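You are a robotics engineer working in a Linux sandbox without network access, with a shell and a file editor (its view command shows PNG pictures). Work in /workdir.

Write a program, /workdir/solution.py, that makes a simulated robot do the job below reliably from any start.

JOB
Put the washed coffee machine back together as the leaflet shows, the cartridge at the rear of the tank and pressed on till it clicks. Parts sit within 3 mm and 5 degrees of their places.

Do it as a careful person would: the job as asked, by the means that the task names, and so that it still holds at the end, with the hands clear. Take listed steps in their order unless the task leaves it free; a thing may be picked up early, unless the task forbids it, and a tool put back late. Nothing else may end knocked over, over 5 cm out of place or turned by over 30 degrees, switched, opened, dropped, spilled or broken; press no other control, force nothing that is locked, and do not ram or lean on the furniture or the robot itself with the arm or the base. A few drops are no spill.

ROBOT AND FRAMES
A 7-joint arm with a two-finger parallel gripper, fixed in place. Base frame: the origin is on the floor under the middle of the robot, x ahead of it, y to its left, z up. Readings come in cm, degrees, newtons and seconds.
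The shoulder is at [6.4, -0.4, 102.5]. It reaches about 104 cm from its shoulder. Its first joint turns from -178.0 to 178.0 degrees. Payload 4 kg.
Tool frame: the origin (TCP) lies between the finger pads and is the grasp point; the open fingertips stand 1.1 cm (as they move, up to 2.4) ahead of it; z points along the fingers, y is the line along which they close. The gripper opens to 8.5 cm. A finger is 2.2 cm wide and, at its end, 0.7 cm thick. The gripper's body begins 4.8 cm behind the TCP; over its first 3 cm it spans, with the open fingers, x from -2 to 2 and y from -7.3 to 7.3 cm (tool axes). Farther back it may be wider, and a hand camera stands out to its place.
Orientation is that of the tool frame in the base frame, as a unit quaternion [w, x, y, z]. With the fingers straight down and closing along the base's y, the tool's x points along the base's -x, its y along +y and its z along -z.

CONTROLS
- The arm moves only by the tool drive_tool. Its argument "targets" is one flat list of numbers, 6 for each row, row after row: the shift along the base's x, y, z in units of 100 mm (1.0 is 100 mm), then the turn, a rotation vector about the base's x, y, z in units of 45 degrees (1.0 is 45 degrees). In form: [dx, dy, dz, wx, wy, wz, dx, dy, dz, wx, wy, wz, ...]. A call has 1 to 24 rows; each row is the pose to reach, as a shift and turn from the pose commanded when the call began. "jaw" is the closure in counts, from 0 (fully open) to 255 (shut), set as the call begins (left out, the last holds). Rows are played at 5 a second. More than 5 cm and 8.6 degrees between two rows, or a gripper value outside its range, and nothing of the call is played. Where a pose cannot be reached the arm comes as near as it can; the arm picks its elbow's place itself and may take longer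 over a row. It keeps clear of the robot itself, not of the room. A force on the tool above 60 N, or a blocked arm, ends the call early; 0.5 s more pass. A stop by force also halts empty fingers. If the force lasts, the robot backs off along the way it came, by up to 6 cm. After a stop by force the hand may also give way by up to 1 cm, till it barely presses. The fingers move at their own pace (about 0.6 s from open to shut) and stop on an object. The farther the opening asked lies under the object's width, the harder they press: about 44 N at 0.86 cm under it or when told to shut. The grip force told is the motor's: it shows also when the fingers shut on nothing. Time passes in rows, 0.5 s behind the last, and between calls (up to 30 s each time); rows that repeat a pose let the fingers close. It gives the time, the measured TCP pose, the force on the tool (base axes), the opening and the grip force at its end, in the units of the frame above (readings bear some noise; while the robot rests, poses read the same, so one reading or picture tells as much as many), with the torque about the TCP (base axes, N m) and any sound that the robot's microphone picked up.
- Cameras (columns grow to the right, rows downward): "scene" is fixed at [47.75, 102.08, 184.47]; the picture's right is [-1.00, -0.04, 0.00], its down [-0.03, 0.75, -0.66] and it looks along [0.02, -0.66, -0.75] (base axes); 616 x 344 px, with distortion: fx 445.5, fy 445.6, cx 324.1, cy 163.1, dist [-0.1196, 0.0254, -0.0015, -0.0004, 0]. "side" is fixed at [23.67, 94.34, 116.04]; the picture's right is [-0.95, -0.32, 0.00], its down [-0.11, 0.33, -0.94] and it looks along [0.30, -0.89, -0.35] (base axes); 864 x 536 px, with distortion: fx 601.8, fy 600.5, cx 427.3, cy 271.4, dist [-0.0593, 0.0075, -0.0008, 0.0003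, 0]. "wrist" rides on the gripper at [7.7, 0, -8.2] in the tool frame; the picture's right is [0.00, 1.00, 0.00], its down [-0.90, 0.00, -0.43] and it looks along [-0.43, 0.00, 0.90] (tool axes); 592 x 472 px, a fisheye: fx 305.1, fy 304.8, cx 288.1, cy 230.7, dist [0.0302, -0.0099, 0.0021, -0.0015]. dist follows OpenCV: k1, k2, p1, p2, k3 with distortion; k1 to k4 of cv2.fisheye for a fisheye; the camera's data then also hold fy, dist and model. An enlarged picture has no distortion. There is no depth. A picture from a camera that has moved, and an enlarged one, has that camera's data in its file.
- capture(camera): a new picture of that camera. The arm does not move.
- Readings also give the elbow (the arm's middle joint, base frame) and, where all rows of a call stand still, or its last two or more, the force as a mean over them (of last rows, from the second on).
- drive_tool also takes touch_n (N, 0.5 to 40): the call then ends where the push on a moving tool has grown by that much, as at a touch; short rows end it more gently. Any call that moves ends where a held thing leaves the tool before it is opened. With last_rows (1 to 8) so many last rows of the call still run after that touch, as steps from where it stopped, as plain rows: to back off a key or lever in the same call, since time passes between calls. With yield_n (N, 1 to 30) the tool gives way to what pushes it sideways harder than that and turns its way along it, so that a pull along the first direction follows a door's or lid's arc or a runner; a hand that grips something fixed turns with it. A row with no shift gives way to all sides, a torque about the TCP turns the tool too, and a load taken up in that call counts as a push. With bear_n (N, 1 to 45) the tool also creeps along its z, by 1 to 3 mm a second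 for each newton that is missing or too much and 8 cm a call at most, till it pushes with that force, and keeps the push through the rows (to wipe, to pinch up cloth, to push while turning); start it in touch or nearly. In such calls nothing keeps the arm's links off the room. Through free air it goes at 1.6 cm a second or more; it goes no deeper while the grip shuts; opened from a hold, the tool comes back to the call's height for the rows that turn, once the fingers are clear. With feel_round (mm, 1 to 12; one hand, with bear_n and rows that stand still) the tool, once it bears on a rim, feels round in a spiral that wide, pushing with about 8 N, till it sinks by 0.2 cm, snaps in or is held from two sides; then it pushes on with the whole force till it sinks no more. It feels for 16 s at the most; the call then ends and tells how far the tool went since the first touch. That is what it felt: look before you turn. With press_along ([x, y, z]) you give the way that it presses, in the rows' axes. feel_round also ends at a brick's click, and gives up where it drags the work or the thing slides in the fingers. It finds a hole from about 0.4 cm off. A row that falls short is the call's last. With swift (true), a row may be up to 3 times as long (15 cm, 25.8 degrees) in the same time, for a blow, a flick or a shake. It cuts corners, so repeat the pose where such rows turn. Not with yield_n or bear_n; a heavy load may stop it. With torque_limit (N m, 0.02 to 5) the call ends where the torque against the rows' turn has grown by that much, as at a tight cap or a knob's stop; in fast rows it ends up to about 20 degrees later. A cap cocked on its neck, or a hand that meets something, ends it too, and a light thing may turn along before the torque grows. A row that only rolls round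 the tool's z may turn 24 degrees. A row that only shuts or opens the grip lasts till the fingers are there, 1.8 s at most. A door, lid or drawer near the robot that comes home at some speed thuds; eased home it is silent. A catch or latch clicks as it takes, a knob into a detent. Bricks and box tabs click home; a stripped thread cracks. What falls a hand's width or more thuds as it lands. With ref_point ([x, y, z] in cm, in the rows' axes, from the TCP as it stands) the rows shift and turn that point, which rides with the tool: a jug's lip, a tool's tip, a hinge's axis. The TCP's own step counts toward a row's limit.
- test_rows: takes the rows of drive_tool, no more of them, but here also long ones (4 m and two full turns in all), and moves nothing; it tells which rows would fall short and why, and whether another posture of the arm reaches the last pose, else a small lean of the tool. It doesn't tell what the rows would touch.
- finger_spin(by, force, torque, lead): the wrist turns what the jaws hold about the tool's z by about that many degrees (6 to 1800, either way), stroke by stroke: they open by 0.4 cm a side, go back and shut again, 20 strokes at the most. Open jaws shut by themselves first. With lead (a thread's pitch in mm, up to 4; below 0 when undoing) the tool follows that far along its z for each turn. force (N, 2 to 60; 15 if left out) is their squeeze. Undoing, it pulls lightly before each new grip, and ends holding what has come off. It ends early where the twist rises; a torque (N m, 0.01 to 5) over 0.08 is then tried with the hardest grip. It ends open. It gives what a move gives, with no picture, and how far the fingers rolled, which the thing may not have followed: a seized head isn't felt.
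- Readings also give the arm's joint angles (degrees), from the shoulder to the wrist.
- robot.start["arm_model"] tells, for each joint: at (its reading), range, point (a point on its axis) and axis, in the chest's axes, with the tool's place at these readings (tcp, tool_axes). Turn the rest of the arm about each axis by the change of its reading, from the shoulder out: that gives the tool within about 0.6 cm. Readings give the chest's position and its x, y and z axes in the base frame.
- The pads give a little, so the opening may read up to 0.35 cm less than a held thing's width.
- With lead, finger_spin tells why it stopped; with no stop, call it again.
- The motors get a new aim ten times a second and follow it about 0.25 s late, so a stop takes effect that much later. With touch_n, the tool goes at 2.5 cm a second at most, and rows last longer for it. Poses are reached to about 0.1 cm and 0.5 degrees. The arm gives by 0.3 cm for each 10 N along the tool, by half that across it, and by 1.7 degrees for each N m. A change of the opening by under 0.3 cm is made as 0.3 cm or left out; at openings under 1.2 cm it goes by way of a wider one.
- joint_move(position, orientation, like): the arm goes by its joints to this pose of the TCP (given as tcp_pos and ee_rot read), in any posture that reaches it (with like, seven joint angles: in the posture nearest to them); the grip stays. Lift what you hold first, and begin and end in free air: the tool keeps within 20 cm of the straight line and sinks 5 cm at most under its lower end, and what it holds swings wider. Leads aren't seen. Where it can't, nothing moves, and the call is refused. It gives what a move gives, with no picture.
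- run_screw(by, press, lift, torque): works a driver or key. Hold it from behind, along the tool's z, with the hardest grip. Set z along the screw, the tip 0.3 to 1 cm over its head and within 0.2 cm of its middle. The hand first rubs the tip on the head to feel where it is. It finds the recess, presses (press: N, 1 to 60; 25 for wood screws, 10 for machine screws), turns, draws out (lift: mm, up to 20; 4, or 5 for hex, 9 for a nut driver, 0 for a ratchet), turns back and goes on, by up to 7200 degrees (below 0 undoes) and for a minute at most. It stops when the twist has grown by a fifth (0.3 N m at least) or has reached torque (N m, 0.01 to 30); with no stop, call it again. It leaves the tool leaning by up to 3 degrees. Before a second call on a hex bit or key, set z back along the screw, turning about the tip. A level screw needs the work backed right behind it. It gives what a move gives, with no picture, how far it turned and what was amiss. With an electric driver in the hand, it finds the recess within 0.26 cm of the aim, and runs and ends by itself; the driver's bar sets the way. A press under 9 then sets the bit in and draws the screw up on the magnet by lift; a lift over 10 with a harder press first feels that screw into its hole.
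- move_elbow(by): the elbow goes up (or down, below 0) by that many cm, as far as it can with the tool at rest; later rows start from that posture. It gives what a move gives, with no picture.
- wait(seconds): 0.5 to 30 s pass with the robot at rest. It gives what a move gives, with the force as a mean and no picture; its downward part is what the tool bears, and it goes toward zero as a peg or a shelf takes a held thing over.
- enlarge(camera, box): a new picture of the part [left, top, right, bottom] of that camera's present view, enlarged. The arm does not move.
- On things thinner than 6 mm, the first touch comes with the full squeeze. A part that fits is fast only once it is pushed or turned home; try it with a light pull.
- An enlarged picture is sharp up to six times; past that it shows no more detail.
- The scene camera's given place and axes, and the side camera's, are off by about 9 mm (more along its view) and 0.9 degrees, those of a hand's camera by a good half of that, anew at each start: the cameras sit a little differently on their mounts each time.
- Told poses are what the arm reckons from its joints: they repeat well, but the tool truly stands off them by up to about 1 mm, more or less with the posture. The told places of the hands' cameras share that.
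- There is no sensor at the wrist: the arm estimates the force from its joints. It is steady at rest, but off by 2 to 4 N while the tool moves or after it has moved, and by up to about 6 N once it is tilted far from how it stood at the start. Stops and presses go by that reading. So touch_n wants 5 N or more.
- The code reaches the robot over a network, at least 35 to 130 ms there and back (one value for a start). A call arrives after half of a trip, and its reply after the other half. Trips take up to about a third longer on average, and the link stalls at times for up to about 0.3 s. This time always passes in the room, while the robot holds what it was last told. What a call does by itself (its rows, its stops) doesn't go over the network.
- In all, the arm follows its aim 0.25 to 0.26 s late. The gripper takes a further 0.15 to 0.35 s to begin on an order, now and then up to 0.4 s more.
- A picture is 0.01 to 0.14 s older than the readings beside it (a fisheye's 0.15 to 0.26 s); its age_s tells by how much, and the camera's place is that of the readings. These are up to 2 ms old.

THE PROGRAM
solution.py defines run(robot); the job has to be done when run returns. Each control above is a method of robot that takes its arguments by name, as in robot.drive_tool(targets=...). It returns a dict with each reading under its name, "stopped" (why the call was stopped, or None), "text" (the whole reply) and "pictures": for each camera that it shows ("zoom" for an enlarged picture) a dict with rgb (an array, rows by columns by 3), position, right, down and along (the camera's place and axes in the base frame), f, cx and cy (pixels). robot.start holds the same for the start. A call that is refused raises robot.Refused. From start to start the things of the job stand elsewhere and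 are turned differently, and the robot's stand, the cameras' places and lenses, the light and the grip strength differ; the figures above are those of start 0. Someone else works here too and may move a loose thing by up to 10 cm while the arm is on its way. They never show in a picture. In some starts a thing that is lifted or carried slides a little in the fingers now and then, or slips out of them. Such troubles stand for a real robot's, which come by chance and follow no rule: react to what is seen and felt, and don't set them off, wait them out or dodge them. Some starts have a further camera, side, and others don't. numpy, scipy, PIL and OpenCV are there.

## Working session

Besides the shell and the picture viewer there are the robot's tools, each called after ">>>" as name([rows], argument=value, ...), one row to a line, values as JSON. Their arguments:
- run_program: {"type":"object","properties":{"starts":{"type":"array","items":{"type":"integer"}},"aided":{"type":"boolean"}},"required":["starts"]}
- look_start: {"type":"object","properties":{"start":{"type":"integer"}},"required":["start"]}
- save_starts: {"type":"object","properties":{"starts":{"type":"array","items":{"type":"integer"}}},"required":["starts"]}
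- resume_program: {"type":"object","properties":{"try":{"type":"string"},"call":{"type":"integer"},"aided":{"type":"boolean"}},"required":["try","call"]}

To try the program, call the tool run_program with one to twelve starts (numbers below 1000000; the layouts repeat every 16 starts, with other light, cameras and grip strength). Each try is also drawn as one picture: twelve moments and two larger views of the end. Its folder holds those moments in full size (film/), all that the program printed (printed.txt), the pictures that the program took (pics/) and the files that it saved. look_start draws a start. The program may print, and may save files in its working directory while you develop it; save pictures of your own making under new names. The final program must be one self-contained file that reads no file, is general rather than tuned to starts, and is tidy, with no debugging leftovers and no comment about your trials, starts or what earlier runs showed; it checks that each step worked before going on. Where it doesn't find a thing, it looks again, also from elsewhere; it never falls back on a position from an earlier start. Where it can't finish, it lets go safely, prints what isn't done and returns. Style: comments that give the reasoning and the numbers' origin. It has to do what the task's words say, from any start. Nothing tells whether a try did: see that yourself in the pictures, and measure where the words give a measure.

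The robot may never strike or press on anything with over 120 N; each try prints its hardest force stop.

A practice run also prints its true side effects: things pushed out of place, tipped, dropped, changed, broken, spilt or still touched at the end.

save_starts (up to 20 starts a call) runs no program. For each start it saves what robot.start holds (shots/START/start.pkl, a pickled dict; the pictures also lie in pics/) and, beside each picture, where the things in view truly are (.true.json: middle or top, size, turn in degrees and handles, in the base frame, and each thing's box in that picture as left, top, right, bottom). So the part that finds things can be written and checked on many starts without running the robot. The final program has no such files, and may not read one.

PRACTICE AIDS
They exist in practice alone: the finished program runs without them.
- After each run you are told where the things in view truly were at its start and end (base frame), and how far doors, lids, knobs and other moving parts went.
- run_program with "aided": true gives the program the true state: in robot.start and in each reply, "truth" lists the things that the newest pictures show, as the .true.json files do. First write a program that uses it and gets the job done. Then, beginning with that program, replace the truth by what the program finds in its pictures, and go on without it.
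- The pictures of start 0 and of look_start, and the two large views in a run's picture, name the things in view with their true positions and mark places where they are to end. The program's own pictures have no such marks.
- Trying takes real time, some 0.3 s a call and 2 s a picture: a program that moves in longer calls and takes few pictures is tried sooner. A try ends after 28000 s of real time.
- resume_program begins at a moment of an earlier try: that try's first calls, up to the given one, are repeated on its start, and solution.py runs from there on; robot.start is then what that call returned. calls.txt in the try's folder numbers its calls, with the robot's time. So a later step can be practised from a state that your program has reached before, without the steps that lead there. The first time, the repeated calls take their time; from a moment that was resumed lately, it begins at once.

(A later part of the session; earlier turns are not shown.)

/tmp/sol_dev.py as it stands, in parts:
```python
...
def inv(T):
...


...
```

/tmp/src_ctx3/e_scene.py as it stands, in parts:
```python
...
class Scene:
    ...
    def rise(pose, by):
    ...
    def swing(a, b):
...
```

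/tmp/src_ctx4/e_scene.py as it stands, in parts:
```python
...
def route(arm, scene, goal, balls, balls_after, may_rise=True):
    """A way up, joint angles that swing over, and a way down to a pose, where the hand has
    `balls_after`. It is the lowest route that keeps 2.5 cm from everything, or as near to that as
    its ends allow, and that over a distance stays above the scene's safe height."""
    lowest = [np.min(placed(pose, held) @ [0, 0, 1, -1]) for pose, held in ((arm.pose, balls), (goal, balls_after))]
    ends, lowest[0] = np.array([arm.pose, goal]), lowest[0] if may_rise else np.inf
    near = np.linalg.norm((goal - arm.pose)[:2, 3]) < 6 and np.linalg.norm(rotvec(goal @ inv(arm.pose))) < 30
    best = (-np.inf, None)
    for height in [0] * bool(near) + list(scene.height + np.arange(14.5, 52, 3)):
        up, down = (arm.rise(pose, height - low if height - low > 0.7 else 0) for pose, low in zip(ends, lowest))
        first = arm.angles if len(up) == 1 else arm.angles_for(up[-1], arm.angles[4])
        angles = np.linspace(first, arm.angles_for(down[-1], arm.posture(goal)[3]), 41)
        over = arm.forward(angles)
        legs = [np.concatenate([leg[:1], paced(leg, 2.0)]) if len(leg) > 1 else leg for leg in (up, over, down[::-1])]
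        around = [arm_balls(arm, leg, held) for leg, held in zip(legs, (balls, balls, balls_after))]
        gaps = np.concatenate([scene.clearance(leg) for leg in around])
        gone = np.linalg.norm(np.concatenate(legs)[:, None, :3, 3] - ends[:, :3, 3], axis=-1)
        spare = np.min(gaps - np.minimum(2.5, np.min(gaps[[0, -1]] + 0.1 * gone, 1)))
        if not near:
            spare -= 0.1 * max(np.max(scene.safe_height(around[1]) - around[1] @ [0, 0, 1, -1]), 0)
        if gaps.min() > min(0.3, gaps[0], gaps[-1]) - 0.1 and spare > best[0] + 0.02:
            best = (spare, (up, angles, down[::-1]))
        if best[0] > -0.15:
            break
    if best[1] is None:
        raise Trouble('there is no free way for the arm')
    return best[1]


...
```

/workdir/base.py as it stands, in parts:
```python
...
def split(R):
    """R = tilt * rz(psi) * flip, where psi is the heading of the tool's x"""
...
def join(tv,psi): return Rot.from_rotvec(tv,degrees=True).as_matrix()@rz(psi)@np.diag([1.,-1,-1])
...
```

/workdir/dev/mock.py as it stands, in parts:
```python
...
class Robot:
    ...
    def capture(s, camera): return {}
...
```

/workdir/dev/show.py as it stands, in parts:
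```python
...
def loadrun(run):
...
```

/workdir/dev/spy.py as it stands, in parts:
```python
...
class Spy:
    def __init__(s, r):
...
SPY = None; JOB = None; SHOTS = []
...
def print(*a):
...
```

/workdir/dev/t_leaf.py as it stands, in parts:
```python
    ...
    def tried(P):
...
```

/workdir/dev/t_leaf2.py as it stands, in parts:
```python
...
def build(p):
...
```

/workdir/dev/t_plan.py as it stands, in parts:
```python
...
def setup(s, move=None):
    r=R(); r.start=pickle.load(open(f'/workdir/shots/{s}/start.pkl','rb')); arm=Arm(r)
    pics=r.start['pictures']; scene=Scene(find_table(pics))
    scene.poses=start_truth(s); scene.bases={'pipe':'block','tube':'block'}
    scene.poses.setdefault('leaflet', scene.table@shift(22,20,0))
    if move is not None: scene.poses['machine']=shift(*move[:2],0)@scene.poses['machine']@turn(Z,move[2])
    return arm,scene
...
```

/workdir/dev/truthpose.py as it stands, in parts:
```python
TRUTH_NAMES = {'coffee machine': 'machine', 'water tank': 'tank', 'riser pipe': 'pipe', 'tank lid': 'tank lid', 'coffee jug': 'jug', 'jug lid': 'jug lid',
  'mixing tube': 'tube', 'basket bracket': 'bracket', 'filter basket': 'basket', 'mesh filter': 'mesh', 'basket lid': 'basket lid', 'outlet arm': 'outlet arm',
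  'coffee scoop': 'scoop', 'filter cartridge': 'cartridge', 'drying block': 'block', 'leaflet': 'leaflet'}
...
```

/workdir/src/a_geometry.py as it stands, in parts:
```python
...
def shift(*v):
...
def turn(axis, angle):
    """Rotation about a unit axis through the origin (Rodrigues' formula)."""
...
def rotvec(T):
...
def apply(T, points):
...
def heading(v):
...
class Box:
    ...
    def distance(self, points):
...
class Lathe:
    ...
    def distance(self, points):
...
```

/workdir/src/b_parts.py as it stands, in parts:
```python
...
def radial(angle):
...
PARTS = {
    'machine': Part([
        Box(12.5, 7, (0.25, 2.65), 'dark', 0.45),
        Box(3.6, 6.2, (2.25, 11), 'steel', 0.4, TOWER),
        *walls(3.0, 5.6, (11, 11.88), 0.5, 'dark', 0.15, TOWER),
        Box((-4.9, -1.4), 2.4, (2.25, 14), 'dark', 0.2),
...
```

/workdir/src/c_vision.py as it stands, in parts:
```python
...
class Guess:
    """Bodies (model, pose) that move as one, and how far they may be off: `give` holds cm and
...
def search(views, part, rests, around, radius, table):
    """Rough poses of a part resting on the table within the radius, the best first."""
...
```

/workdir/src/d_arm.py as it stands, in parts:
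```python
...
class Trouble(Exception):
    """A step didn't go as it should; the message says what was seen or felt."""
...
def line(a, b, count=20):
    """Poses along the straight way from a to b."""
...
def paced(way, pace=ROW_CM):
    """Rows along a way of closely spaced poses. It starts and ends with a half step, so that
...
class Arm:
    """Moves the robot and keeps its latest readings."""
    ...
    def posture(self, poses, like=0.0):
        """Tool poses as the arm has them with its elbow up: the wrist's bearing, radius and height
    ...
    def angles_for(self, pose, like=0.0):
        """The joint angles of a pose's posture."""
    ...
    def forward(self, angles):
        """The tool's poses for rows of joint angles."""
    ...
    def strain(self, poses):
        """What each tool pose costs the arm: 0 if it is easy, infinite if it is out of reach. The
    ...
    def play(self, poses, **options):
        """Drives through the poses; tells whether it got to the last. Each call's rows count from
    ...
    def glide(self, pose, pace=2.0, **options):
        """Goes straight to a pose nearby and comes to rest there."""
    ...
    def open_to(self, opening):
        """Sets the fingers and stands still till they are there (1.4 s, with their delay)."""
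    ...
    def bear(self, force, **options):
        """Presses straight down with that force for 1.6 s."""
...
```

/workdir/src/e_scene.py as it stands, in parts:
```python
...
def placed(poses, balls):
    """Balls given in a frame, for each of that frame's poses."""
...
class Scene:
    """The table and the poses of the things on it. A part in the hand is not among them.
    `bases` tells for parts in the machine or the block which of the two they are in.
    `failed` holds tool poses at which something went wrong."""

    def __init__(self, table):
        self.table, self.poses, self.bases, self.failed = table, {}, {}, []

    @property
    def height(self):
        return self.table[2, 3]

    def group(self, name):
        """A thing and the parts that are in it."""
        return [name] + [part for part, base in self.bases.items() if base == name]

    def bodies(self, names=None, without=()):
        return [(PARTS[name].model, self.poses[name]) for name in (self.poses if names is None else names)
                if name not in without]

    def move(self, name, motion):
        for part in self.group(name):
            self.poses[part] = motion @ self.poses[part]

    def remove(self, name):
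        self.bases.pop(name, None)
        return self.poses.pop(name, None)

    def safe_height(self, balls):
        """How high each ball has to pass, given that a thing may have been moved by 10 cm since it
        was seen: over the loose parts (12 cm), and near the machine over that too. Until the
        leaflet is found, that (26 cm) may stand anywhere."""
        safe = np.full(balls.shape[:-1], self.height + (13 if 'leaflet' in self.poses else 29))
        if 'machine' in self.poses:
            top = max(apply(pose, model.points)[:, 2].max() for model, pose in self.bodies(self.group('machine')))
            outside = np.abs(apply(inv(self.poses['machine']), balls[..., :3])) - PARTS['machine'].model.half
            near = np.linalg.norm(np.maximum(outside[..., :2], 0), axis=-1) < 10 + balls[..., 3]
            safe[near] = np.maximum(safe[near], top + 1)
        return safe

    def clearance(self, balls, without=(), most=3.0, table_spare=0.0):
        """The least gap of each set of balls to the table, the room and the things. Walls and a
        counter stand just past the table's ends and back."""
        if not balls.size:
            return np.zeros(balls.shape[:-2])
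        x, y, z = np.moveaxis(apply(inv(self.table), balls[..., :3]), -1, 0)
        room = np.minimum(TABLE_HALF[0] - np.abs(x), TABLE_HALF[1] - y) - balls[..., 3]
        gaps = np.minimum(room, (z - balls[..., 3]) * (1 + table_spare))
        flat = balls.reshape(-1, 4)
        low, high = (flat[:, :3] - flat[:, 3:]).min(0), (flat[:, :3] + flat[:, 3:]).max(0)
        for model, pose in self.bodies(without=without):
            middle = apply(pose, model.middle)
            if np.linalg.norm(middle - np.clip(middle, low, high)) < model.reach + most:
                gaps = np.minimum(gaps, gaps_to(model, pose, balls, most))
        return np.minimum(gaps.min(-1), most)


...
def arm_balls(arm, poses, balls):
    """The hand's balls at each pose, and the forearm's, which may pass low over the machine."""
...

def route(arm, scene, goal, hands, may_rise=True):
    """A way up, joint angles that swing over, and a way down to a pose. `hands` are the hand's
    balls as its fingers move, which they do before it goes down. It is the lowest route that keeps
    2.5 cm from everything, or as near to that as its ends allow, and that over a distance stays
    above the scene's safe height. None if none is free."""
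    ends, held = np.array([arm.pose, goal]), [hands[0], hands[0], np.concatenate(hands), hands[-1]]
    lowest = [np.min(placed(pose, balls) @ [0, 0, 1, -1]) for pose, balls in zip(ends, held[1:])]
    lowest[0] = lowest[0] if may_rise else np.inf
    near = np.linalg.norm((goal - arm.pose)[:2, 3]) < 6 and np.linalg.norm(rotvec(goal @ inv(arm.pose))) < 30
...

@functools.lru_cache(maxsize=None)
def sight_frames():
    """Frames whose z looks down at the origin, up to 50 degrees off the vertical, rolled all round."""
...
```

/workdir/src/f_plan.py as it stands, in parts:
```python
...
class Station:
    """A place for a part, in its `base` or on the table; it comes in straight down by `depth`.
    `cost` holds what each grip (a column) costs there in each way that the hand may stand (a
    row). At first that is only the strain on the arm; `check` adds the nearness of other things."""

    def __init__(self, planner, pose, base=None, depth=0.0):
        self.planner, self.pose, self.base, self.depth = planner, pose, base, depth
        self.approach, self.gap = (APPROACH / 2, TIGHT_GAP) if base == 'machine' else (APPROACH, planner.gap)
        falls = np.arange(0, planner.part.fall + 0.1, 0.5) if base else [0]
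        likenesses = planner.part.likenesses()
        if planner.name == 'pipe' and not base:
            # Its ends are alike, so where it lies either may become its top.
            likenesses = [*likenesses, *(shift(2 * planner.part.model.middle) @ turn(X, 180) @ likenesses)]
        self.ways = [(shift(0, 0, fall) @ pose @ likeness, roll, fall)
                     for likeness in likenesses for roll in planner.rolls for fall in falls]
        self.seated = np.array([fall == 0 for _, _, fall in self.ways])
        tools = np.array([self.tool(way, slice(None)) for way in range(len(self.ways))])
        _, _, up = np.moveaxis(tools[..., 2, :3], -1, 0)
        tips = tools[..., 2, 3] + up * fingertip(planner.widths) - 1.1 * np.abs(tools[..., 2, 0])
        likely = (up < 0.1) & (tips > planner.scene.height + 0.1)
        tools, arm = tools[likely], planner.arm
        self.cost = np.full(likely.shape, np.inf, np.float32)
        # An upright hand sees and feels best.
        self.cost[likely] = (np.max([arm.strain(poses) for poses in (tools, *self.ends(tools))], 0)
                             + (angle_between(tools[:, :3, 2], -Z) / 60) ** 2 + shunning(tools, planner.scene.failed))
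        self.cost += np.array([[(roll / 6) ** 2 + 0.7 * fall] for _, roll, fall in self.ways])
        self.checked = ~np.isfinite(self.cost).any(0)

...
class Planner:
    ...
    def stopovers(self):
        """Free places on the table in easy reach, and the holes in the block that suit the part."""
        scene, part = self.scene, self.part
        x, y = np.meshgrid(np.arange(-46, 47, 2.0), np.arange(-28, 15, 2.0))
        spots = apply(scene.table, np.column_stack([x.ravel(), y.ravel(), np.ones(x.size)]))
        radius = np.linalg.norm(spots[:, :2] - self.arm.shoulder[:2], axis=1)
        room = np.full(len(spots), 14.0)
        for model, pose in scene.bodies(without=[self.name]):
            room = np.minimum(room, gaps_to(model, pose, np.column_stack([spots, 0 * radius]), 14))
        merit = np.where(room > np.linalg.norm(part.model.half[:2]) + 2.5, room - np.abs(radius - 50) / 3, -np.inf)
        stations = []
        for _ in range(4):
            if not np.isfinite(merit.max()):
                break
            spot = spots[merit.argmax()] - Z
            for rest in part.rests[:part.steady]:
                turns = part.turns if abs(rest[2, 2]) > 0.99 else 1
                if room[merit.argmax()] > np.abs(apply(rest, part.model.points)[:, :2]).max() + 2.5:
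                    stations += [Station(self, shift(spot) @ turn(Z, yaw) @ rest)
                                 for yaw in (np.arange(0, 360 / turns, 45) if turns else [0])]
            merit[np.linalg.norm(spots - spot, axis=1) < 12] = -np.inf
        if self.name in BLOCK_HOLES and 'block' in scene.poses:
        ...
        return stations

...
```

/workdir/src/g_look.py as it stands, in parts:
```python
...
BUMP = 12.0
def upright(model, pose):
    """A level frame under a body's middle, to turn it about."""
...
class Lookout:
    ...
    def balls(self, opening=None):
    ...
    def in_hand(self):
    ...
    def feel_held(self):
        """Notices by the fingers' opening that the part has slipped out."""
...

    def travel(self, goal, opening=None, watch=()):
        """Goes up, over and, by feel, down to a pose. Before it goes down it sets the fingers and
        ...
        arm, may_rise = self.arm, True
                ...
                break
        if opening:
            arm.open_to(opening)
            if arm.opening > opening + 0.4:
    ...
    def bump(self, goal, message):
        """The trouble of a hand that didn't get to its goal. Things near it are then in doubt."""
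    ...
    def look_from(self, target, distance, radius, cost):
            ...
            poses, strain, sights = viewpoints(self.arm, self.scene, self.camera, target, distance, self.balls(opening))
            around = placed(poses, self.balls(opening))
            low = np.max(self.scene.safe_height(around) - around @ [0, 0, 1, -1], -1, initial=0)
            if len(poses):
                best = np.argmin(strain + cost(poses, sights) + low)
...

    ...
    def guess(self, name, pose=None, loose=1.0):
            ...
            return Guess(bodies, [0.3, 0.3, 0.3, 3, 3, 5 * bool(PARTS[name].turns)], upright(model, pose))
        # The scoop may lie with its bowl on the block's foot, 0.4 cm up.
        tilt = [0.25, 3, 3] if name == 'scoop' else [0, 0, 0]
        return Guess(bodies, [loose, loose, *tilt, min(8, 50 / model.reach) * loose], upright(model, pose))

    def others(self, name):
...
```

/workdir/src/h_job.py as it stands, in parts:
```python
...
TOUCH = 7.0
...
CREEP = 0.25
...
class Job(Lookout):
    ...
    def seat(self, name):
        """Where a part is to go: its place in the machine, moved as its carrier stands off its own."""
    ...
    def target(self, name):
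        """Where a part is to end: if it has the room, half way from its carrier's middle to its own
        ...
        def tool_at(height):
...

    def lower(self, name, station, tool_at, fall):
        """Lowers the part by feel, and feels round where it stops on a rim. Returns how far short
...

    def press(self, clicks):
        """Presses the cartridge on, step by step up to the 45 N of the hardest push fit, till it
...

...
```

```bash
cd /workdir && cp -r src tmp/src_017 && python3 - <<'EOF'
def sub(path, old, new):
    s=open(path).read(); assert s.count(old)==1, (path, s.count(old), old[:60]); open(path,'w').write(s.replace(old,new))
def between(path, a, b, new):
    s=open(path).read(); i=s.index(a); j=s.index(b,i); open(path,'w').write(s[:i]+new+s[j:])
E='src/e_scene.py'
between(E,"    def safe_height","    def clearance",'''    def too_low(self, balls, least):
        """How much each set of balls lacks to be over the height `least`, and over all things within
        10 cm: so far each may have been moved since it was seen. The leaflet stands out of the way."""
        safe = np.full(balls.shape[:-1], least)
        for model, pose in self.bodies(without=['leaflet']):
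            top = apply(pose, model.points)[:, 2].max() + 1
            if top > least:
                level = balls[..., :3] * [1, 1, 0] + apply(pose, model.middle) * Z
                outside = np.maximum(np.abs(apply(inv(pose), level) - model.middle) - model.half, 0)
                safe = np.where(np.linalg.norm(outside, axis=-1) < 10 + balls[..., 3], np.maximum(safe, top), safe)
        return np.max(safe - balls @ [0, 0, 1, -1], -1, initial=0)

''')
between(E,"def route(","@functools.lru_cache(maxsize=None)\ndef sight_frames",'''def route(arm, scene, goal, hands, least, may_rise=True, in_stages=False):
    """A way up, joint angles that swing over, and a way down to a pose. `hands` are the hand's
    balls as its fingers move, which they do before it goes down. It is the lowest route that keeps
    2.5 cm from everything, or as near to that as its ends allow, and that over a distance is
    nowhere too low. `in_stages` it may be only the first stretch of a lower route, with no way
    down. None if no route is free."""
    ends, held = np.array([arm.pose, goal]), [hands[0], hands[0], np.concatenate(hands), hands[-1]]
    lowest = [np.min(placed(pose, balls) @ [0, 0, 1, -1]) for pose, balls in zip(ends, held[1:])]
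    lowest[0] = lowest[0] if may_rise else np.inf
    near = np.linalg.norm((goal - arm.pose)[:2, 3]) < 6 and np.linalg.norm(rotvec(goal @ inv(arm.pose))) < 30
    heights, best, stage = [0] * bool(near) + list(np.arange(least + 1.5, scene.height + 52, 3)), (-np.inf, None, 0), None
    for detour, height in itertools.product((False, True), heights):
        up, down = (arm.rise(pose, height - low if height - low > 0.7 else 0) for pose, low in zip(ends, lowest))
        first = arm.angles if len(up) == 1 else arm.angles_for(up[-1], arm.angles[4])
        last = arm.angles_for(down[-1], arm.posture(goal)[3])
        between = (first + last) / 2
        if detour:
            # A hand that swings out too far near an end of the table does that over its middle.
            between[0] = heading(scene.table[:3, 3] - arm.shoulder)
        angles = np.concatenate([np.linspace(first, between, 21), np.linspace(between, last, 21)[1:]])
        legs = [np.concatenate([leg[:1], paced(leg, 2.0)]) if len(leg) > 1 else leg
                for leg in (up, arm.forward(angles), down[-1:], down[::-1])]
        around = [arm_balls(arm, leg, balls) for leg, balls in zip(legs, held)]
        gaps, poses = np.concatenate([scene.clearance(leg) for leg in around]), np.concatenate(legs)
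        gone = np.linalg.norm(poses[:, None, :3, 3] - ends[:, :3, 3], axis=-1)
        spare = gaps - np.minimum(2.5, np.min(gaps[[0, -1]] + 0.1 * gone, 1))
        if not near:
            spare[len(legs[0]):-len(legs[3])] -= 0.1 * np.concatenate([scene.too_low(leg, least) for leg in around[1:3]])
        if gaps.min() > min(0.3, gaps[0], gaps[-1]) - 0.1 and spare.min() - 0.5 * detour > best[0] + 0.02:
            best = (spare.min() - 0.5 * detour, (up, angles, down[::-1]), height)
        if best[0] > -0.15 - 0.5 * detour:
            break
        end = poses[max(np.argmax(spare < -0.1) - 1, 0)]
        if (in_stages and not (stage or detour) and np.linalg.norm((end - up[-1])[:2, 3]) > 6
                and np.argmax(spare < -0.1) < len(legs[0]) + len(legs[1]) and np.isfinite(arm.strain(end))):
            count = 1 + np.linalg.norm(arm.forward(angles) - end, axis=(1, 2)).argmin()
            stage = ((up, angles[:count], None), height)
    return stage[0] if stage and stage[1] < best[2] - 4 else best[1]


''')
G='src/g_look.py'
between(G,"    def travel(","        if opening:\n            arm.open_to(opening)",'''    @property
    def least(self):
        """How high the hand passes over the bare table. A part is carried low, so that it doesn't
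        fall far if it slips. Else the hand stays over the loose parts (12 cm), and till the leaflet
        is found over that too (26 cm)."""
        return self.scene.height + (29 if 'leaflet' not in self.scene.poses else 3 if self.held and not self.lost else 13)

    def travel(self, goal, opening=None, watch=()):
        """Goes up, over and, by feel, down to a pose. Before it goes down it sets the fingers and
        checks that the things in `watch` are still in their places."""
        arm, may_rise = self.arm, True
        hands = [self.balls(width) for width in (np.linspace(arm.opening, opening, 4) if opening else [None])]
        # The arm picks its elbow's place as it rises, so the swing is worked out again up there.
        for legs_left in range(8, -1, -1):
            way = route(arm, self.scene, goal, hands, self.least, may_rise and legs_left, self.held and legs_left > 3)
            if way is None:
                self.scene.failed.append(goal)
                arm.glide(shift(0, 0, 2) @ arm.pose if self.held else arm.pose @ shift(0, 0, -2), touch_n=BUMP)
                raise Trouble('there is no free way for the arm')
            up, angles, down = way
            if len(up) > 1:
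                may_rise = arm.play(paced(up))
            else:
                may_rise = arm.swing(angles, arm.forward(angles[-1:])[0] if down is None else down[0])
            self.feel_held()
            if arm.stopped or not (may_rise or len(up) > 1):
                raise self.bump(goal, f'the arm was stopped on its way: {arm.stopped or "out of reach"}')
            if len(up) == 1 and down is not None:
                break
''')
sub(G,'''            around = placed(poses, self.balls(opening))
            low = np.max(self.scene.safe_height(around) - around @ [0, 0, 1, -1], -1, initial=0)
''','''            low = self.scene.too_low(placed(poses, self.balls(opening)), self.least)
''')
sub(G,'''        # The scoop may lie with its bowl on the block's foot, 0.4 cm up.
        tilt = [0.25, 3, 3] if name == 'scoop' else [0, 0, 0]
        return Guess(bodies, [loose, loose, *tilt, min(8, 50 / model.reach) * loose], upright(model, pose))
''','''        spin = min(8, 50 / model.reach) * loose
        if name == 'scoop' and 'block' in scene.poses and PARTS['block'].model.distance(
                apply(inv(scene.poses['block']) @ pose, model.points)).min() < 0.3:
            # Its bowl may lie on the block's foot, 0.4 cm up, with the tip of its handle on the table.
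            return Guess(bodies, [loose, loose, 0, 3, 3, spin], shift(pose[:3, 3]))
        return Guess(bodies, [loose, loose, 0, 0, 0, spin], upright(model, pose))
''')
H='src/h_job.py'
between(H,"    def lower(","    def press(",'''    def sink(self, name, station, tool_at, fall, aside):
        """Lowers the part till it touches, that far aside of its line."""
        arm, seating, lead = self.arm, station.base == 'machine', np.zeros(3)
        if name == 'tank lid' and seating:
            # The pipe may lean by half a centimetre; the lid's hole fetches it and sets it upright.
            lead[:2] = (apply(self.scene.poses['pipe'], 11.7 * Z) - self.seat(name)[:3, 3])[:2]
        near = fall + min(PARTS[name].rim / 2, 0.5)
        way = [shift(aside + lead * np.clip((height - 1.0) / 0.8, 0, 1)) @ tool_at(height)
               for height in np.r_[np.arange((arm.pose - tool_at(0))[2, 3], near, -CREEP), near]]
        if arm.play(way, touch_n=TOUCH):
            # The last millimetres go slowly, and only as far past the seat as its height may be wrong:
            # a firm push would shake the parts under this one out of place.
            end = shift(aside) @ tool_at(fall or (-0.2 if seating else -0.5))
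            end = self.target(name) @ inv(self.seat(name)) @ end if seating else end
            arm.play([*line(way[-1], end, 8), end], touch_n=TOUCH)

    def lower(self, name, station, tool_at, fall):
        """Lowers the part by feel, and seeks the way in where it stops on a rim. Returns how far
        short it stays, 0 if it is home."""
        arm, seating = self.arm, station.base == 'machine'
        # Home and stuck are told apart a good half of the way up the rim; the cartridge has its last 0.8 cm pressed.
        slack = 0.3 if fall else min(0.6 * PARTS[name].rim, 0.7) if seating else 1.0
        slack += 0.8 * (name == 'cartridge' and seating)
        for attempt in range(9 if fall > 1 else 3 if station.base else 1):
            if not attempt:
                self.sink(name, station, tool_at, fall, np.zeros(3))
            elif fall > 1:
                # Feeling round would take the hand deeper than there is room, so spots on a spiral are tried.
                aside = 0.1 * np.sqrt(attempt) * radial(137.5 * attempt)
                arm.play([shift(0, 0, 0.6) @ arm.pose, shift(aside) @ tool_at(fall + left + 0.6)])
                self.sink(name, station, tool_at, fall, aside)
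            else:
                arm.bear(9, feel_round=1 + 3 * attempt)
            self.feel_held()
            left = (arm.pose - tool_at(fall))[2, 3]
            if left < slack:
                return 0
        return left

''')
EOF
cat dev/mock.py | head -80; grep -n "safe_height" -r src dev | head
```

```text
"""mock.py START [fail..] : runs solution.py (dev or final) against a kinematic mock with perfect sight"""
import sys, os, pickle, json, glob, numpy as np, time
from scipy.spatial.transform import Rotation as R
os.makedirs(f'/workdir/tmp/mock{sys.argv[1]}', exist_ok=True); os.chdir(f'/workdir/tmp/mock{sys.argv[1]}')
src = open('/workdir/solution.py').read(); G = {'__name__': 'sol'}
patch = '''
def fit(views, guesses, others, *a, **k):
    for g in guesses: g.support, g.count = 0.8, 300
def _find(self, name, views, around, radius, rests):
    if name not in TRUE: return False
    self.scene.move(name, TRUE[name] @ inv(self.scene.poses.setdefault(name, TRUE[name]))); self.lost.pop(name, None); return True
Lookout.find = _find
Lookout.tell_ends = lambda self, name: self.ends_told.add(name)
'''
i = src.find('import pickle, time as _time'); src = src + patch if i < 0 else src[:i] + patch + src[i:]
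exec(compile(src, 'solution.py', 'exec'), G); exec(open('/workdir/dev/truthpose.py').read(), G)
n = int(sys.argv[1]); th = {}
for f in glob.glob(f'/workdir/shots/{n}/pics/*.true.json'):
    for t in json.load(open(f))['things']: th[t['name']] = t
G['TRUE'] = G['truth_poses'](th.values())
jobs = []; init = G['Job'].__init__
def init2(s, r): jobs.append(s); init(s, r)
G['Job'].__init__ = init2
class Robot:
    class Refused(Exception): pass
    def __init__(s):
        s.start = pickle.load(open(f'/workdir/shots/{n}/start.pkl', 'rb')); s.p = np.array(s.start['tcp_pos'], float); s.r = R.from_quat(np.roll(s.start['ee_rot'], -1))
        s.w = 8.5; s.q = s.start['joint angles']; s.t = 0; s.calls = 0; s.pics = 0
    def pose(s): T = np.eye(4); T[:3, :3] = s.r.as_matrix(); T[:3, 3] = s.p; return T
    def reply(s, **k):
        s.calls += 1
        return dict(time_s=s.t, tcp_pos=list(s.p), ee_rot=list(np.roll(s.r.as_quat(), 1)), contact_force=[0, 0, 0], gripper_width=s.w, stopped=None, text='', **{'joint angles': list(s.q)}, **k)
    def drive_tool(s, targets, jaw=None, **o):
        rows = np.reshape(targets, (-1, 6)); assert 1 <= len(rows) <= 24; d = np.diff(np.vstack([np.zeros(6), rows]), axis=0)
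        assert np.linalg.norm(d[:, :3], axis=1).max() <= .5 and np.linalg.norm(d[:, 3:], axis=1).max() * 45 <= 8.6, d
        s.p = s.p + rows[-1, :3] * 10; s.r = R.from_rotvec(rows[-1, 3:] * 45, degrees=True) * s.r; s.t += .5 + .2 * len(rows)
        if np.abs(rows).max() > 0: s.q = jobs[0].arm.angles_for(s.pose(), s.q[4])
        if jaw is not None:
            s.w = 8.5 * (1 - jaw / 255); fr = sys._getframe()
            while fr and fr.f_code.co_name not in ('grasp', 'let_go', 'travel'): fr = fr.f_back
            if fr and fr.f_code.co_name == 'grasp': s.w = fr.f_locals['width']
        return s.reply(**({'heard': 'snap'} if o.get('bear_n', 0) > 20 else {}))
    def joint_move(s, position, orientation, like):
        s.p = np.array(position); s.r = R.from_quat(np.roll(orientation, -1)); s.q = like; s.t += 4; return s.reply()
    def capture(s, camera): return {}
    def enlarge(s, camera, box):
        T = s.pose() @ jobs[0].camera.on_tool; w = s.start['pictures']['wrist']; k = 592 / (box[2] - box[0]); s.pics += 1
        return dict(pictures=dict(zoom=dict(rgb=np.zeros((592, 592, 3), np.uint8), position=T[:3, 3], right=T[:3, 0], down=T[:3, 1], along=T[:3, 2], f=w['f'] * k * .8, cx=(w['cx'] - box[0]) * k, cy=(w['cy'] - box[1]) * k)))
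rb = Robot(); t = time.time(); G['run'](rb); print(n, 'calls', rb.calls, 'pics', rb.pics, 'sim', round(rb.t), 'real', round(time.time() - t))
```

```bash
cd /workdir && python3 - <<'EOF'
def sub(path, old, new):
    s=open(path).read(); assert s.count(old)==1, (path, s.count(old), old[:60]); open(path,'w').write(s.replace(old,new))
E='src/e_scene.py'
sub(E,'''        end = poses[max(np.argmax(spare < -0.1) - 1, 0)]
        if (in_stages and not (stage or detour) and np.linalg.norm((end - up[-1])[:2, 3]) > 6
                and np.argmax(spare < -0.1) < len(legs[0]) + len(legs[1]) and np.isfinite(arm.strain(end))):
            count = 1 + np.linalg.norm(arm.forward(angles) - end, axis=(1, 2)).argmin()
            stage = ((up, angles[:count], None), height)
''','''        last_free = np.argmax(spare < -0.1) - 1 - len(legs[0])
        if in_stages and not (stage or detour) and 0 < last_free < len(legs[1]):
            end = legs[1][last_free]
            if np.linalg.norm((end - up[-1])[:2, 3]) > 6 and np.isfinite(arm.strain(end)):
                count = 1 + np.linalg.norm(over - end, axis=(1, 2)).argmin()
                stage = ((up, angles[:count], None), height)
''')
sub(E,'''        legs = [np.concatenate([leg[:1], paced(leg, 2.0)]) if len(leg) > 1 else leg
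                for leg in (up, arm.forward(angles), down[-1:], down[::-1])]
''','''        over = arm.forward(angles)
        legs = [np.concatenate([leg[:1], paced(leg, 2.0)]) if len(leg) > 1 else leg for leg in (up, over, down[-1:], down[::-1])]
''')
EOF
./dv && (python3 dev/mock.py 0 & python3 dev/mock.py 11; wait) && python3 - <<'EOF'
import re
for n in (0,11):
    on=False; out=[]
    for l in open(f'/workdir/tmp/mock{n}/log.txt'):
        if '> put' in l: out.append('\n'+l.split('put')[1].strip()+': '); on=True
        if on and '> line_up' in l: on=False
        if on and ' . ' in l:
            m=re.search(r'\. (\w+) \d+ (\{.*?\})? *\[(.*?)\]',l); p=[float(x) for x in m.group(3).split()]; out.append(f"{m.group(1)[0]}({p[0]:.0f},{p[1]:.0f},{p[2]-74:.0f})")
        if '. drive' in l and not on: last=l
    print(n,''.join(out))
EOF
```

```text
2316 lines
[455] The coffee machine is together again.
[455] 
[455] calls 455 time 712.8000000000001 cpu 28
11 calls 316 pics 139 sim 713 real 28
[460] The coffee machine is together again.
[460] 
[460] calls 460 time 711.4000000000001 cpu 30
0 calls 316 pics 144 sim 711 real 29
0 
tank: d(71,19,40)j(66,9,40)d(66,9,22)
cartridge: d(59,28,33)d(59,28,34)j(54,-47,39)d(54,-47,10)
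cartridge: d(49,-45,39)j(69,8,39)d(69,8,31)
pipe: d(48,34,42)j(64,9,42)d(65,9,34)
tank lid: d(64,34,34)j(62,9,34)d(62,9,28)
jug: d(66,-18,39)j(64,-4,39)d(64,-4,13)
jug lid: d(67,-42,34)j(64,-4,34)d(64,-4,16)
tube: d(48,28,40)j(64,-4,40)d(64,-4,23)
bracket: d(49,-16,34)j(65,3,34)d(65,3,21)
basket: d(42,-33,36)j(63,-9,36)d(63,-9,22)
mesh: d(60,-23,35)j(64,-4,35)d(64,-4,25)
basket lid: d(59,-33,34)j(64,-4,34)d(64,-4,24)
scoop: d(58,50,37)j(70,41,28)j(57,31,38)d(50,27,10)
scoop: d(48,28,41)j(59,3,41)d(59,3,17)
outlet arm: d(48,8,34)j(65,2,34)d(65,2,27)
11 
tank: d(37,50,40)j(45,44,40)d(46,45,23)
cartridge: d(11,62,37)j(25,49,31)j(40,38,40)d(40,38,10)
cartridge: d(38,39,40)j(52,50,40)d(52,50,31)
pipe: d(18,51,43)j(50,48,43)d(50,48,34)
tank lid: d(32,63,34)j(47,46,34)d(47,46,28)
jug: d(70,29,39)j(59,38,39)d(59,38,13)
jug lid: d(79,12,34)j(59,38,34)d(59,38,16)
tube: d(24,47,40)j(57,37,40)d(58,38,23)
bracket: d(43,22,34)j(52,43,34)d(53,44,21)
basket: d(60,1,36)j(56,35,36)d(56,35,22)
mesh: d(64,21,36)j(59,38,36)d(59,38,26)
basket lid: d(74,-4,35)j(59,38,35)d(59,38,25)
scoop: d(7,58,36)j(14,47,29)j(21,47,39)d(21,47,9)
scoop: d(23,47,41)j(49,39,41)d(50,40,17)
outlet arm: d(37,31,34)j(53,42,34)d(54,43,27)
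```

```bash
cd /workdir/dev && python3 - <<'EOF'
from show import *
L={}
for run in sorted(glob.glob('/workdir/runs/01[4567]*')):
    if not os.path.exists(run+'/shots.pkl'): continue
    d=loadrun(os.path.basename(run)); p=d['shots'][-1]['poses'].get('leaflet')
    if p is not None: L[int(run.split('start')[1])%16]=p
print(sorted(L)); pickle.dump(L,open('leaflets.pkl','wb'))
EOF
sed -i "s|^jobs = \[\]|G['TRUE'].update({'leaflet': p for l, p in pickle.load(open('/workdir/dev/leaflets.pkl', 'rb')).items() if l == n % 16})\njobs = []|" mock.py
sed -i "s|    scene.poses.setdefault('leaflet', scene.table@shift(22,20,0))|    scene.poses['leaflet']=pickle.load(open('/workdir/dev/leaflets.pkl','rb')).get(s%16, scene.table@shift(22,20,0))|" t_plan.py
cat > carry.py <<'EOF'
import re,sys
for f in sys.argv[1:]:
    on=False; out=[]
    for l in open(f):
        if '> put' in l: out.append('\n'+l.split('put')[1].strip()+': '); on=True
        if on and '> line_up' in l: on=False
        if on and ' . ' in l:
            m=re.search(r'\. (\w+) \d+ (\{.*?\})? *\[(.*?)\]',l); p=[float(x) for x in m.group(3).split()]; out.append(f"{m.group(1)[0]}({p[0]:.0f},{p[1]:.0f},{p[2]-74:.0f})")
    print(f,''.join(out))
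EOF
cd ..; (python3 dev/mock.py 0 & python3 dev/mock.py 11; wait) | grep calls; python3 dev/carry.py tmp/mock0/log.txt tmp/mock11/log.txt
```

```text
[0, 1, 2, 3, 4, 5, 6, 7, 8, 9, 10, 11, 12, 13, 15]
[448] calls 448 time 702.5000000000001 cpu 40
11 calls 326 pics 122 sim 703 real 40
[452] calls 452 time 706.7000000000004 cpu 43
0 calls 329 pics 123 sim 707 real 43
tmp/mock0/log.txt 
tank: d(77,21,26)j(66,10,22)j(66,9,22)d(66,9,22)
cartridge: d(59,28,28)j(63,21,26)d(63,21,28)j(65,14,26)d(65,14,28)j(54,-47,16)d(54,-47,10)
cartridge: d(53,-49,13)j(70,-0,28)d(70,-0,34)j(69,8,31)d(69,8,31)
pipe: d(48,34,19)j(59,25,26)d(59,25,28)j(64,15,31)d(64,15,37)j(65,9,37)d(65,9,34)
tank lid: d(65,35,8)j(66,25,16)d(66,25,20)j(65,18,24)d(65,18,29)j(62,9,28)d(62,9,28)
jug: d(72,-20,25)j(70,-13,21)d(70,-13,25)j(64,-4,25)d(64,-4,13)
jug lid: d(70,-44,8)j(71,-27,11)d(71,-27,18)j(68,-13,16)d(68,-13,18)j(64,-4,17)d(64,-4,16)
tube: j(53,23,16)d(53,23,29)j(57,17,28)d(57,17,35)j(64,-4,35)d(64,-4,23)
bracket: d(49,-16,14)d(49,-16,17)j(63,-1,20)d(63,-1,23)j(65,3,21)d(65,3,21)
basket: d(42,-33,10)j(51,-28,14)d(51,-28,20)j(59,-18,21)d(59,-18,26)j(63,-9,25)d(63,-9,22)
mesh: d(60,-23,18)d(60,-23,21)j(63,-14,23)d(63,-14,27)j(64,-4,27)d(64,-4,25)
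basket lid: d(59,-34,8)j(62,-27,12)d(62,-27,17)j(64,-17,20)d(64,-17,26)j(64,-4,26)d(64,-4,24)
scoop: d(56,48,20)j(61,35,7)d(61,35,15)j(55,29,8)d(55,29,13)j(50,27,10)d(50,27,10)
scoop: d(48,28,18)d(48,28,24)j(52,22,23)d(52,22,30)j(56,15,29)d(56,15,36)j(59,3,36)d(59,3,17)
outlet arm: d(48,8,29)j(65,2,27)d(65,2,27)
tmp/mock11/log.txt 
tank: d(41,55,29)j(46,45,29)d(46,45,23)
cartridge: d(11,66,11)d(11,66,17)j(16,61,13)d(16,61,18)j(20,56,15)d(20,56,25)j(40,38,29)d(40,38,10)
cartridge: d(38,39,35)j(52,50,31)d(52,50,31)
pipe: d(18,51,20)j(34,52,26)d(34,52,29)j(42,51,31)d(42,51,38)j(50,48,38)d(50,48,34)
tank lid: d(34,67,8)j(38,62,13)d(38,62,20)j(44,55,24)d(44,55,29)j(47,46,28)d(47,46,28)
jug: d(76,31,25)j(70,36,21)d(70,36,25)j(59,38,25)d(59,38,13)
jug lid: d(85,13,8)j(78,23,10)d(78,23,18)j(69,32,16)d(69,32,18)j(59,38,17)d(59,38,16)
tube: j(31,48,16)d(31,48,29)j(40,46,28)d(40,46,35)j(58,38,35)d(58,38,23)
bracket: d(43,22,14)d(43,22,17)j(48,29,18)d(48,29,26)j(53,42,22)j(53,44,21)d(53,44,21)
basket: d(60,1,10)j(61,7,12)d(61,7,20)j(60,23,21)d(60,23,26)j(56,35,25)d(56,35,22)
mesh: d(64,21,19)d(64,21,22)j(62,27,23)d(62,27,28)j(59,38,28)d(59,38,26)
basket lid: d(74,-4,9)j(70,20,17)d(70,20,18)j(66,27,20)d(66,27,27)j(59,38,27)d(59,38,25)
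scoop: d(7,58,10)j(6,50,6)d(6,50,14)j(14,42,8)j(21,47,13)d(21,47,9)
scoop: j(31,47,16)d(31,47,30)j(41,45,29)d(41,45,36)j(50,40,36)d(50,40,17)
outlet arm: d(37,31,29)j(54,43,27)d(54,43,27)
```

```bash
cd /workdir && python3 - <<'EOF'
def sub(path, old, new):
    s=open(path).read(); assert s.count(old)==1, (path, s.count(old), old[:60]); open(path,'w').write(s.replace(old,new))
F='src/f_plan.py'
sub(F,'''        merit = np.where(room > np.linalg.norm(part.model.half[:2]) + 2.5, room - np.abs(radius - 50) / 3, -np.inf)
''','''        # The longer a part is carried, the likelier it is to slip on the way.
        here = scene.poses.get(self.name, self.arm.pose)
        carried = sum(np.linalg.norm(spots[:, :2] - pose[:2, 3], axis=1) for pose in (here, scene.poses['machine']))
        merit = np.where(room > np.linalg.norm(part.model.half[:2]) + 2.5,
                         np.minimum(room, 10) - np.abs(radius - 50) / 3 - carried / 6, -np.inf)
''')
sub(F,'''        stations = []
        for _ in range(4):
''','''        stations, most = [], merit.max()
        for _ in range(4):
''')
sub(F,'''                    stations += [Station(self, shift(spot) @ turn(Z, yaw) @ rest)
''','''                    stations += [Station(self, shift(spot) @ turn(Z, yaw) @ rest, extra=(most - merit.max()) / 4)
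''')
sub(F,'''    def __init__(self, planner, pose, base=None, depth=0.0):''','''    def __init__(self, planner, pose, base=None, depth=0.0, extra=0.0):''')
sub(F,'''[[(roll / 6) ** 2 + 0.7 * fall] for''','''[[(roll / 6) ** 2 + 0.7 * fall + extra] for''')
sub(F,'''row). At first that is only the strain on the arm; `check` adds the nearness of other things."""''','''row). At first that is `extra` and the strain on the arm; `check` adds the nearness of other things."""''')
EOF
cat > dev/dropper.py <<'EOF'
# dev only: opens the fingers part way through a carry, to practise the recovery
DROP = dict(left=None, count=collections.Counter(), rng=None, log=[])
def _cut(poses, arm):
    pts = np.array([arm.pose[:3, 3]] + [p[:3, 3] for p in poses]); gone = np.cumsum(np.linalg.norm(np.diff(pts, axis=0), axis=1))
    if gone[-1] < DROP['left']: DROP['left'] -= gone[-1]; return None
    return int(np.argmax(gone >= DROP['left'])) + 1
def _drop(arm):
    DROP['left'] = None; name = JOB.held; model, pose = JOB.in_hand()[0]; w = arm.opening
    DROP['count'][name] += 1
    arm.open_to(w + 0.5); arm.open_to(max(w - 1.2, 0))
    SPY.capture(camera='scene'); SPY.capture(camera='wrist')
    t = [t for t in SPY.things.values() if TRUTH_NAMES.get(t['name']) == name][0]; m = apply(pose, model.middle)
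    print('DROP', name, 'h %.0f' % (apply(pose, model.points)[:, 2].min() - 74), 'went %.0f' % np.linalg.norm((m - t['centre'])[:2]), 'z %.1f' % (t['centre'][2] - 74), 'tilt', t.get('tilt'), '' if t['name'] in SPY.fresh else 'UNSEEN')
_play, _swing, _travel, _put = Arm.play, Arm.swing, Job.travel, Job.put
def play(self, poses, **o):
    poses = list(poses)
    if DROP.get('on') and DROP['left'] is not None and (k := _cut(poses, self)):
        r = _play(self, poses[:k], **o); _drop(self); return r
    return _play(self, poses, **o)
def swing(self, angles, pose):
    if DROP.get('on') and DROP['left'] is not None:
        way = self.forward(angles); k = _cut(way, self); DROP['on'] = False
        try:
            if k: r = _swing(self, angles[:max(k, 2)], way[max(k, 2) - 1]); _drop(self); return r
            return _swing(self, angles, pose)
        finally: DROP['on'] = True
    return _swing(self, angles, pose)
def travel(self, *a, **k):
    DROP['on'] = bool(self.held)
    try: return _travel(self, *a, **k)
    finally: DROP['on'] = False; DROP['left'] = None
def put(self, name, to_seat):
    if DROP['rng'] is None: DROP['rng'] = np.random.default_rng(int(abs(SPY.start['pictures']['scene']['position'][0]) * 1000))
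    DROP['left'] = DROP['rng'].uniform(6, 50) if DROP['count'][name] < 1 and DROP['rng'].random() < DROP_SHARE else None
    return _put(self, name, to_seat)
Arm.play, Arm.swing, Job.travel, Job.put = play, swing, travel, put
DROP_SHARE = 0.85
EOF
cat > dvd <<'EOF'
#!/bin/sh
cd /workdir && python3 build.py dev/truthpose.py dev/spy.py dev/dropper.py
EOF
chmod +x dvd; ./dv; (python3 dev/mock.py 0 & python3 dev/mock.py 6; wait) | grep "calls\|Try\|done"; python3 dev/carry.py tmp/mock0/log.txt tmp/mock6/log.txt | grep -i "cartridge\|scoop"; cd dev; python3 t_plan.py 3 7 15 | grep -i "===\|FAIL\|cartridge\|scoop" | cut -c1-150
```

```text
2320 lines
[455] calls 455 time 716.8000000000003 cpu 42
0 calls 332 pics 123 sim 717 real 42
[449] calls 449 time 720.1 cpu 45
6 calls 327 pics 122 sim 720 real 45
cartridge: d(58,28,17)j(59,34,10)d(59,34,21)j(60,42,14)d(60,42,17)d(60,42,23)j(61,50,21)j(60,23,25)d(60,23,10)
cartridge: d(62,23,25)j(66,16,28)d(66,16,34)j(69,8,31)d(69,8,31)
scoop: d(56,48,20)j(61,35,7)d(61,35,15)j(55,29,8)d(55,29,13)j(50,27,10)d(50,27,10)
scoop: d(48,28,18)d(48,28,24)j(52,22,23)d(52,22,30)j(56,15,29)d(56,15,36)j(59,3,36)d(59,3,17)
cartridge: d(65,39,17)j(71,38,13)d(70,37,23)j(81,34,17)d(81,34,24)j(86,30,21)j(62,32,25)d(62,32,10)
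cartridge: d(63,34,16)d(63,34,22)j(66,9,29)d(66,9,34)j(64,2,31)d(64,2,31)
scoop: d(61,23,26)j(51,35,13)j(48,36,22)d(48,36,10)
scoop: j(55,31,16)d(55,31,30)j(60,28,28)d(60,28,36)j(65,23,31)d(63,22,36)j(67,8,36)d(72,8,17)
{'tank': 2880, 'cartridge': 2358, 'pipe': 1926, 'tank lid': 926, 'jug': 2638, 'jug lid': 1124, 'tube': 1162, 'bracket': 2978, 'basket': 158, 'mesh': 1
===== 3 []
  cartridge     9.1  4.8s t[0 c0.0] t[6 c0.4] t[50 c1.4] machine[40 c2.2] grips z8.1a90w1.3/c0.7 z7.7a90w1.3/c1.3
  scoop        12.3  1.4s t[40 c2.5] block[50f1.0 c1.5] block[0 c0.0] machine[0f2.0 c2.8] grips z4.1a0w0.8/c1.8 z8.7a90w1.8/c0.7
===== 7 []
  cartridge    10.7  7.2s t[18 c1.6] t[80 c3.3] t[10 c0.5] machine[10 c1.1] grips z8.7a90w1.3/c1.3 z6.6a90w1.3/c0.0
  scoop        12.2  1.8s t[30 c2.2] block[60f1.0 c1.8] block[0 c0.0] machine[0f2.0 c2.6] grips z4.1a0w0.8/c1.8 z8.7a-90w1.8/c0.7
===== 15 []
  cartridge    10.6  4.7s t[0 c1.5] t[9 c0.5] t[50 c1.3] machine[40 c2.3] grips z2.8a90w2.6/c0.7 z7.7a90w1.3/c1.3
  scoop        20.0  3.1s t[0 c0.7] t[0 c0.7] t[40 c1.6] block[50f1.0 c1.5] block[40f1.0 c1.2] machine[40 c2.4] grips z3.0a0w0.8/c1.2 z4.1a0w0.8/c1.8 
```

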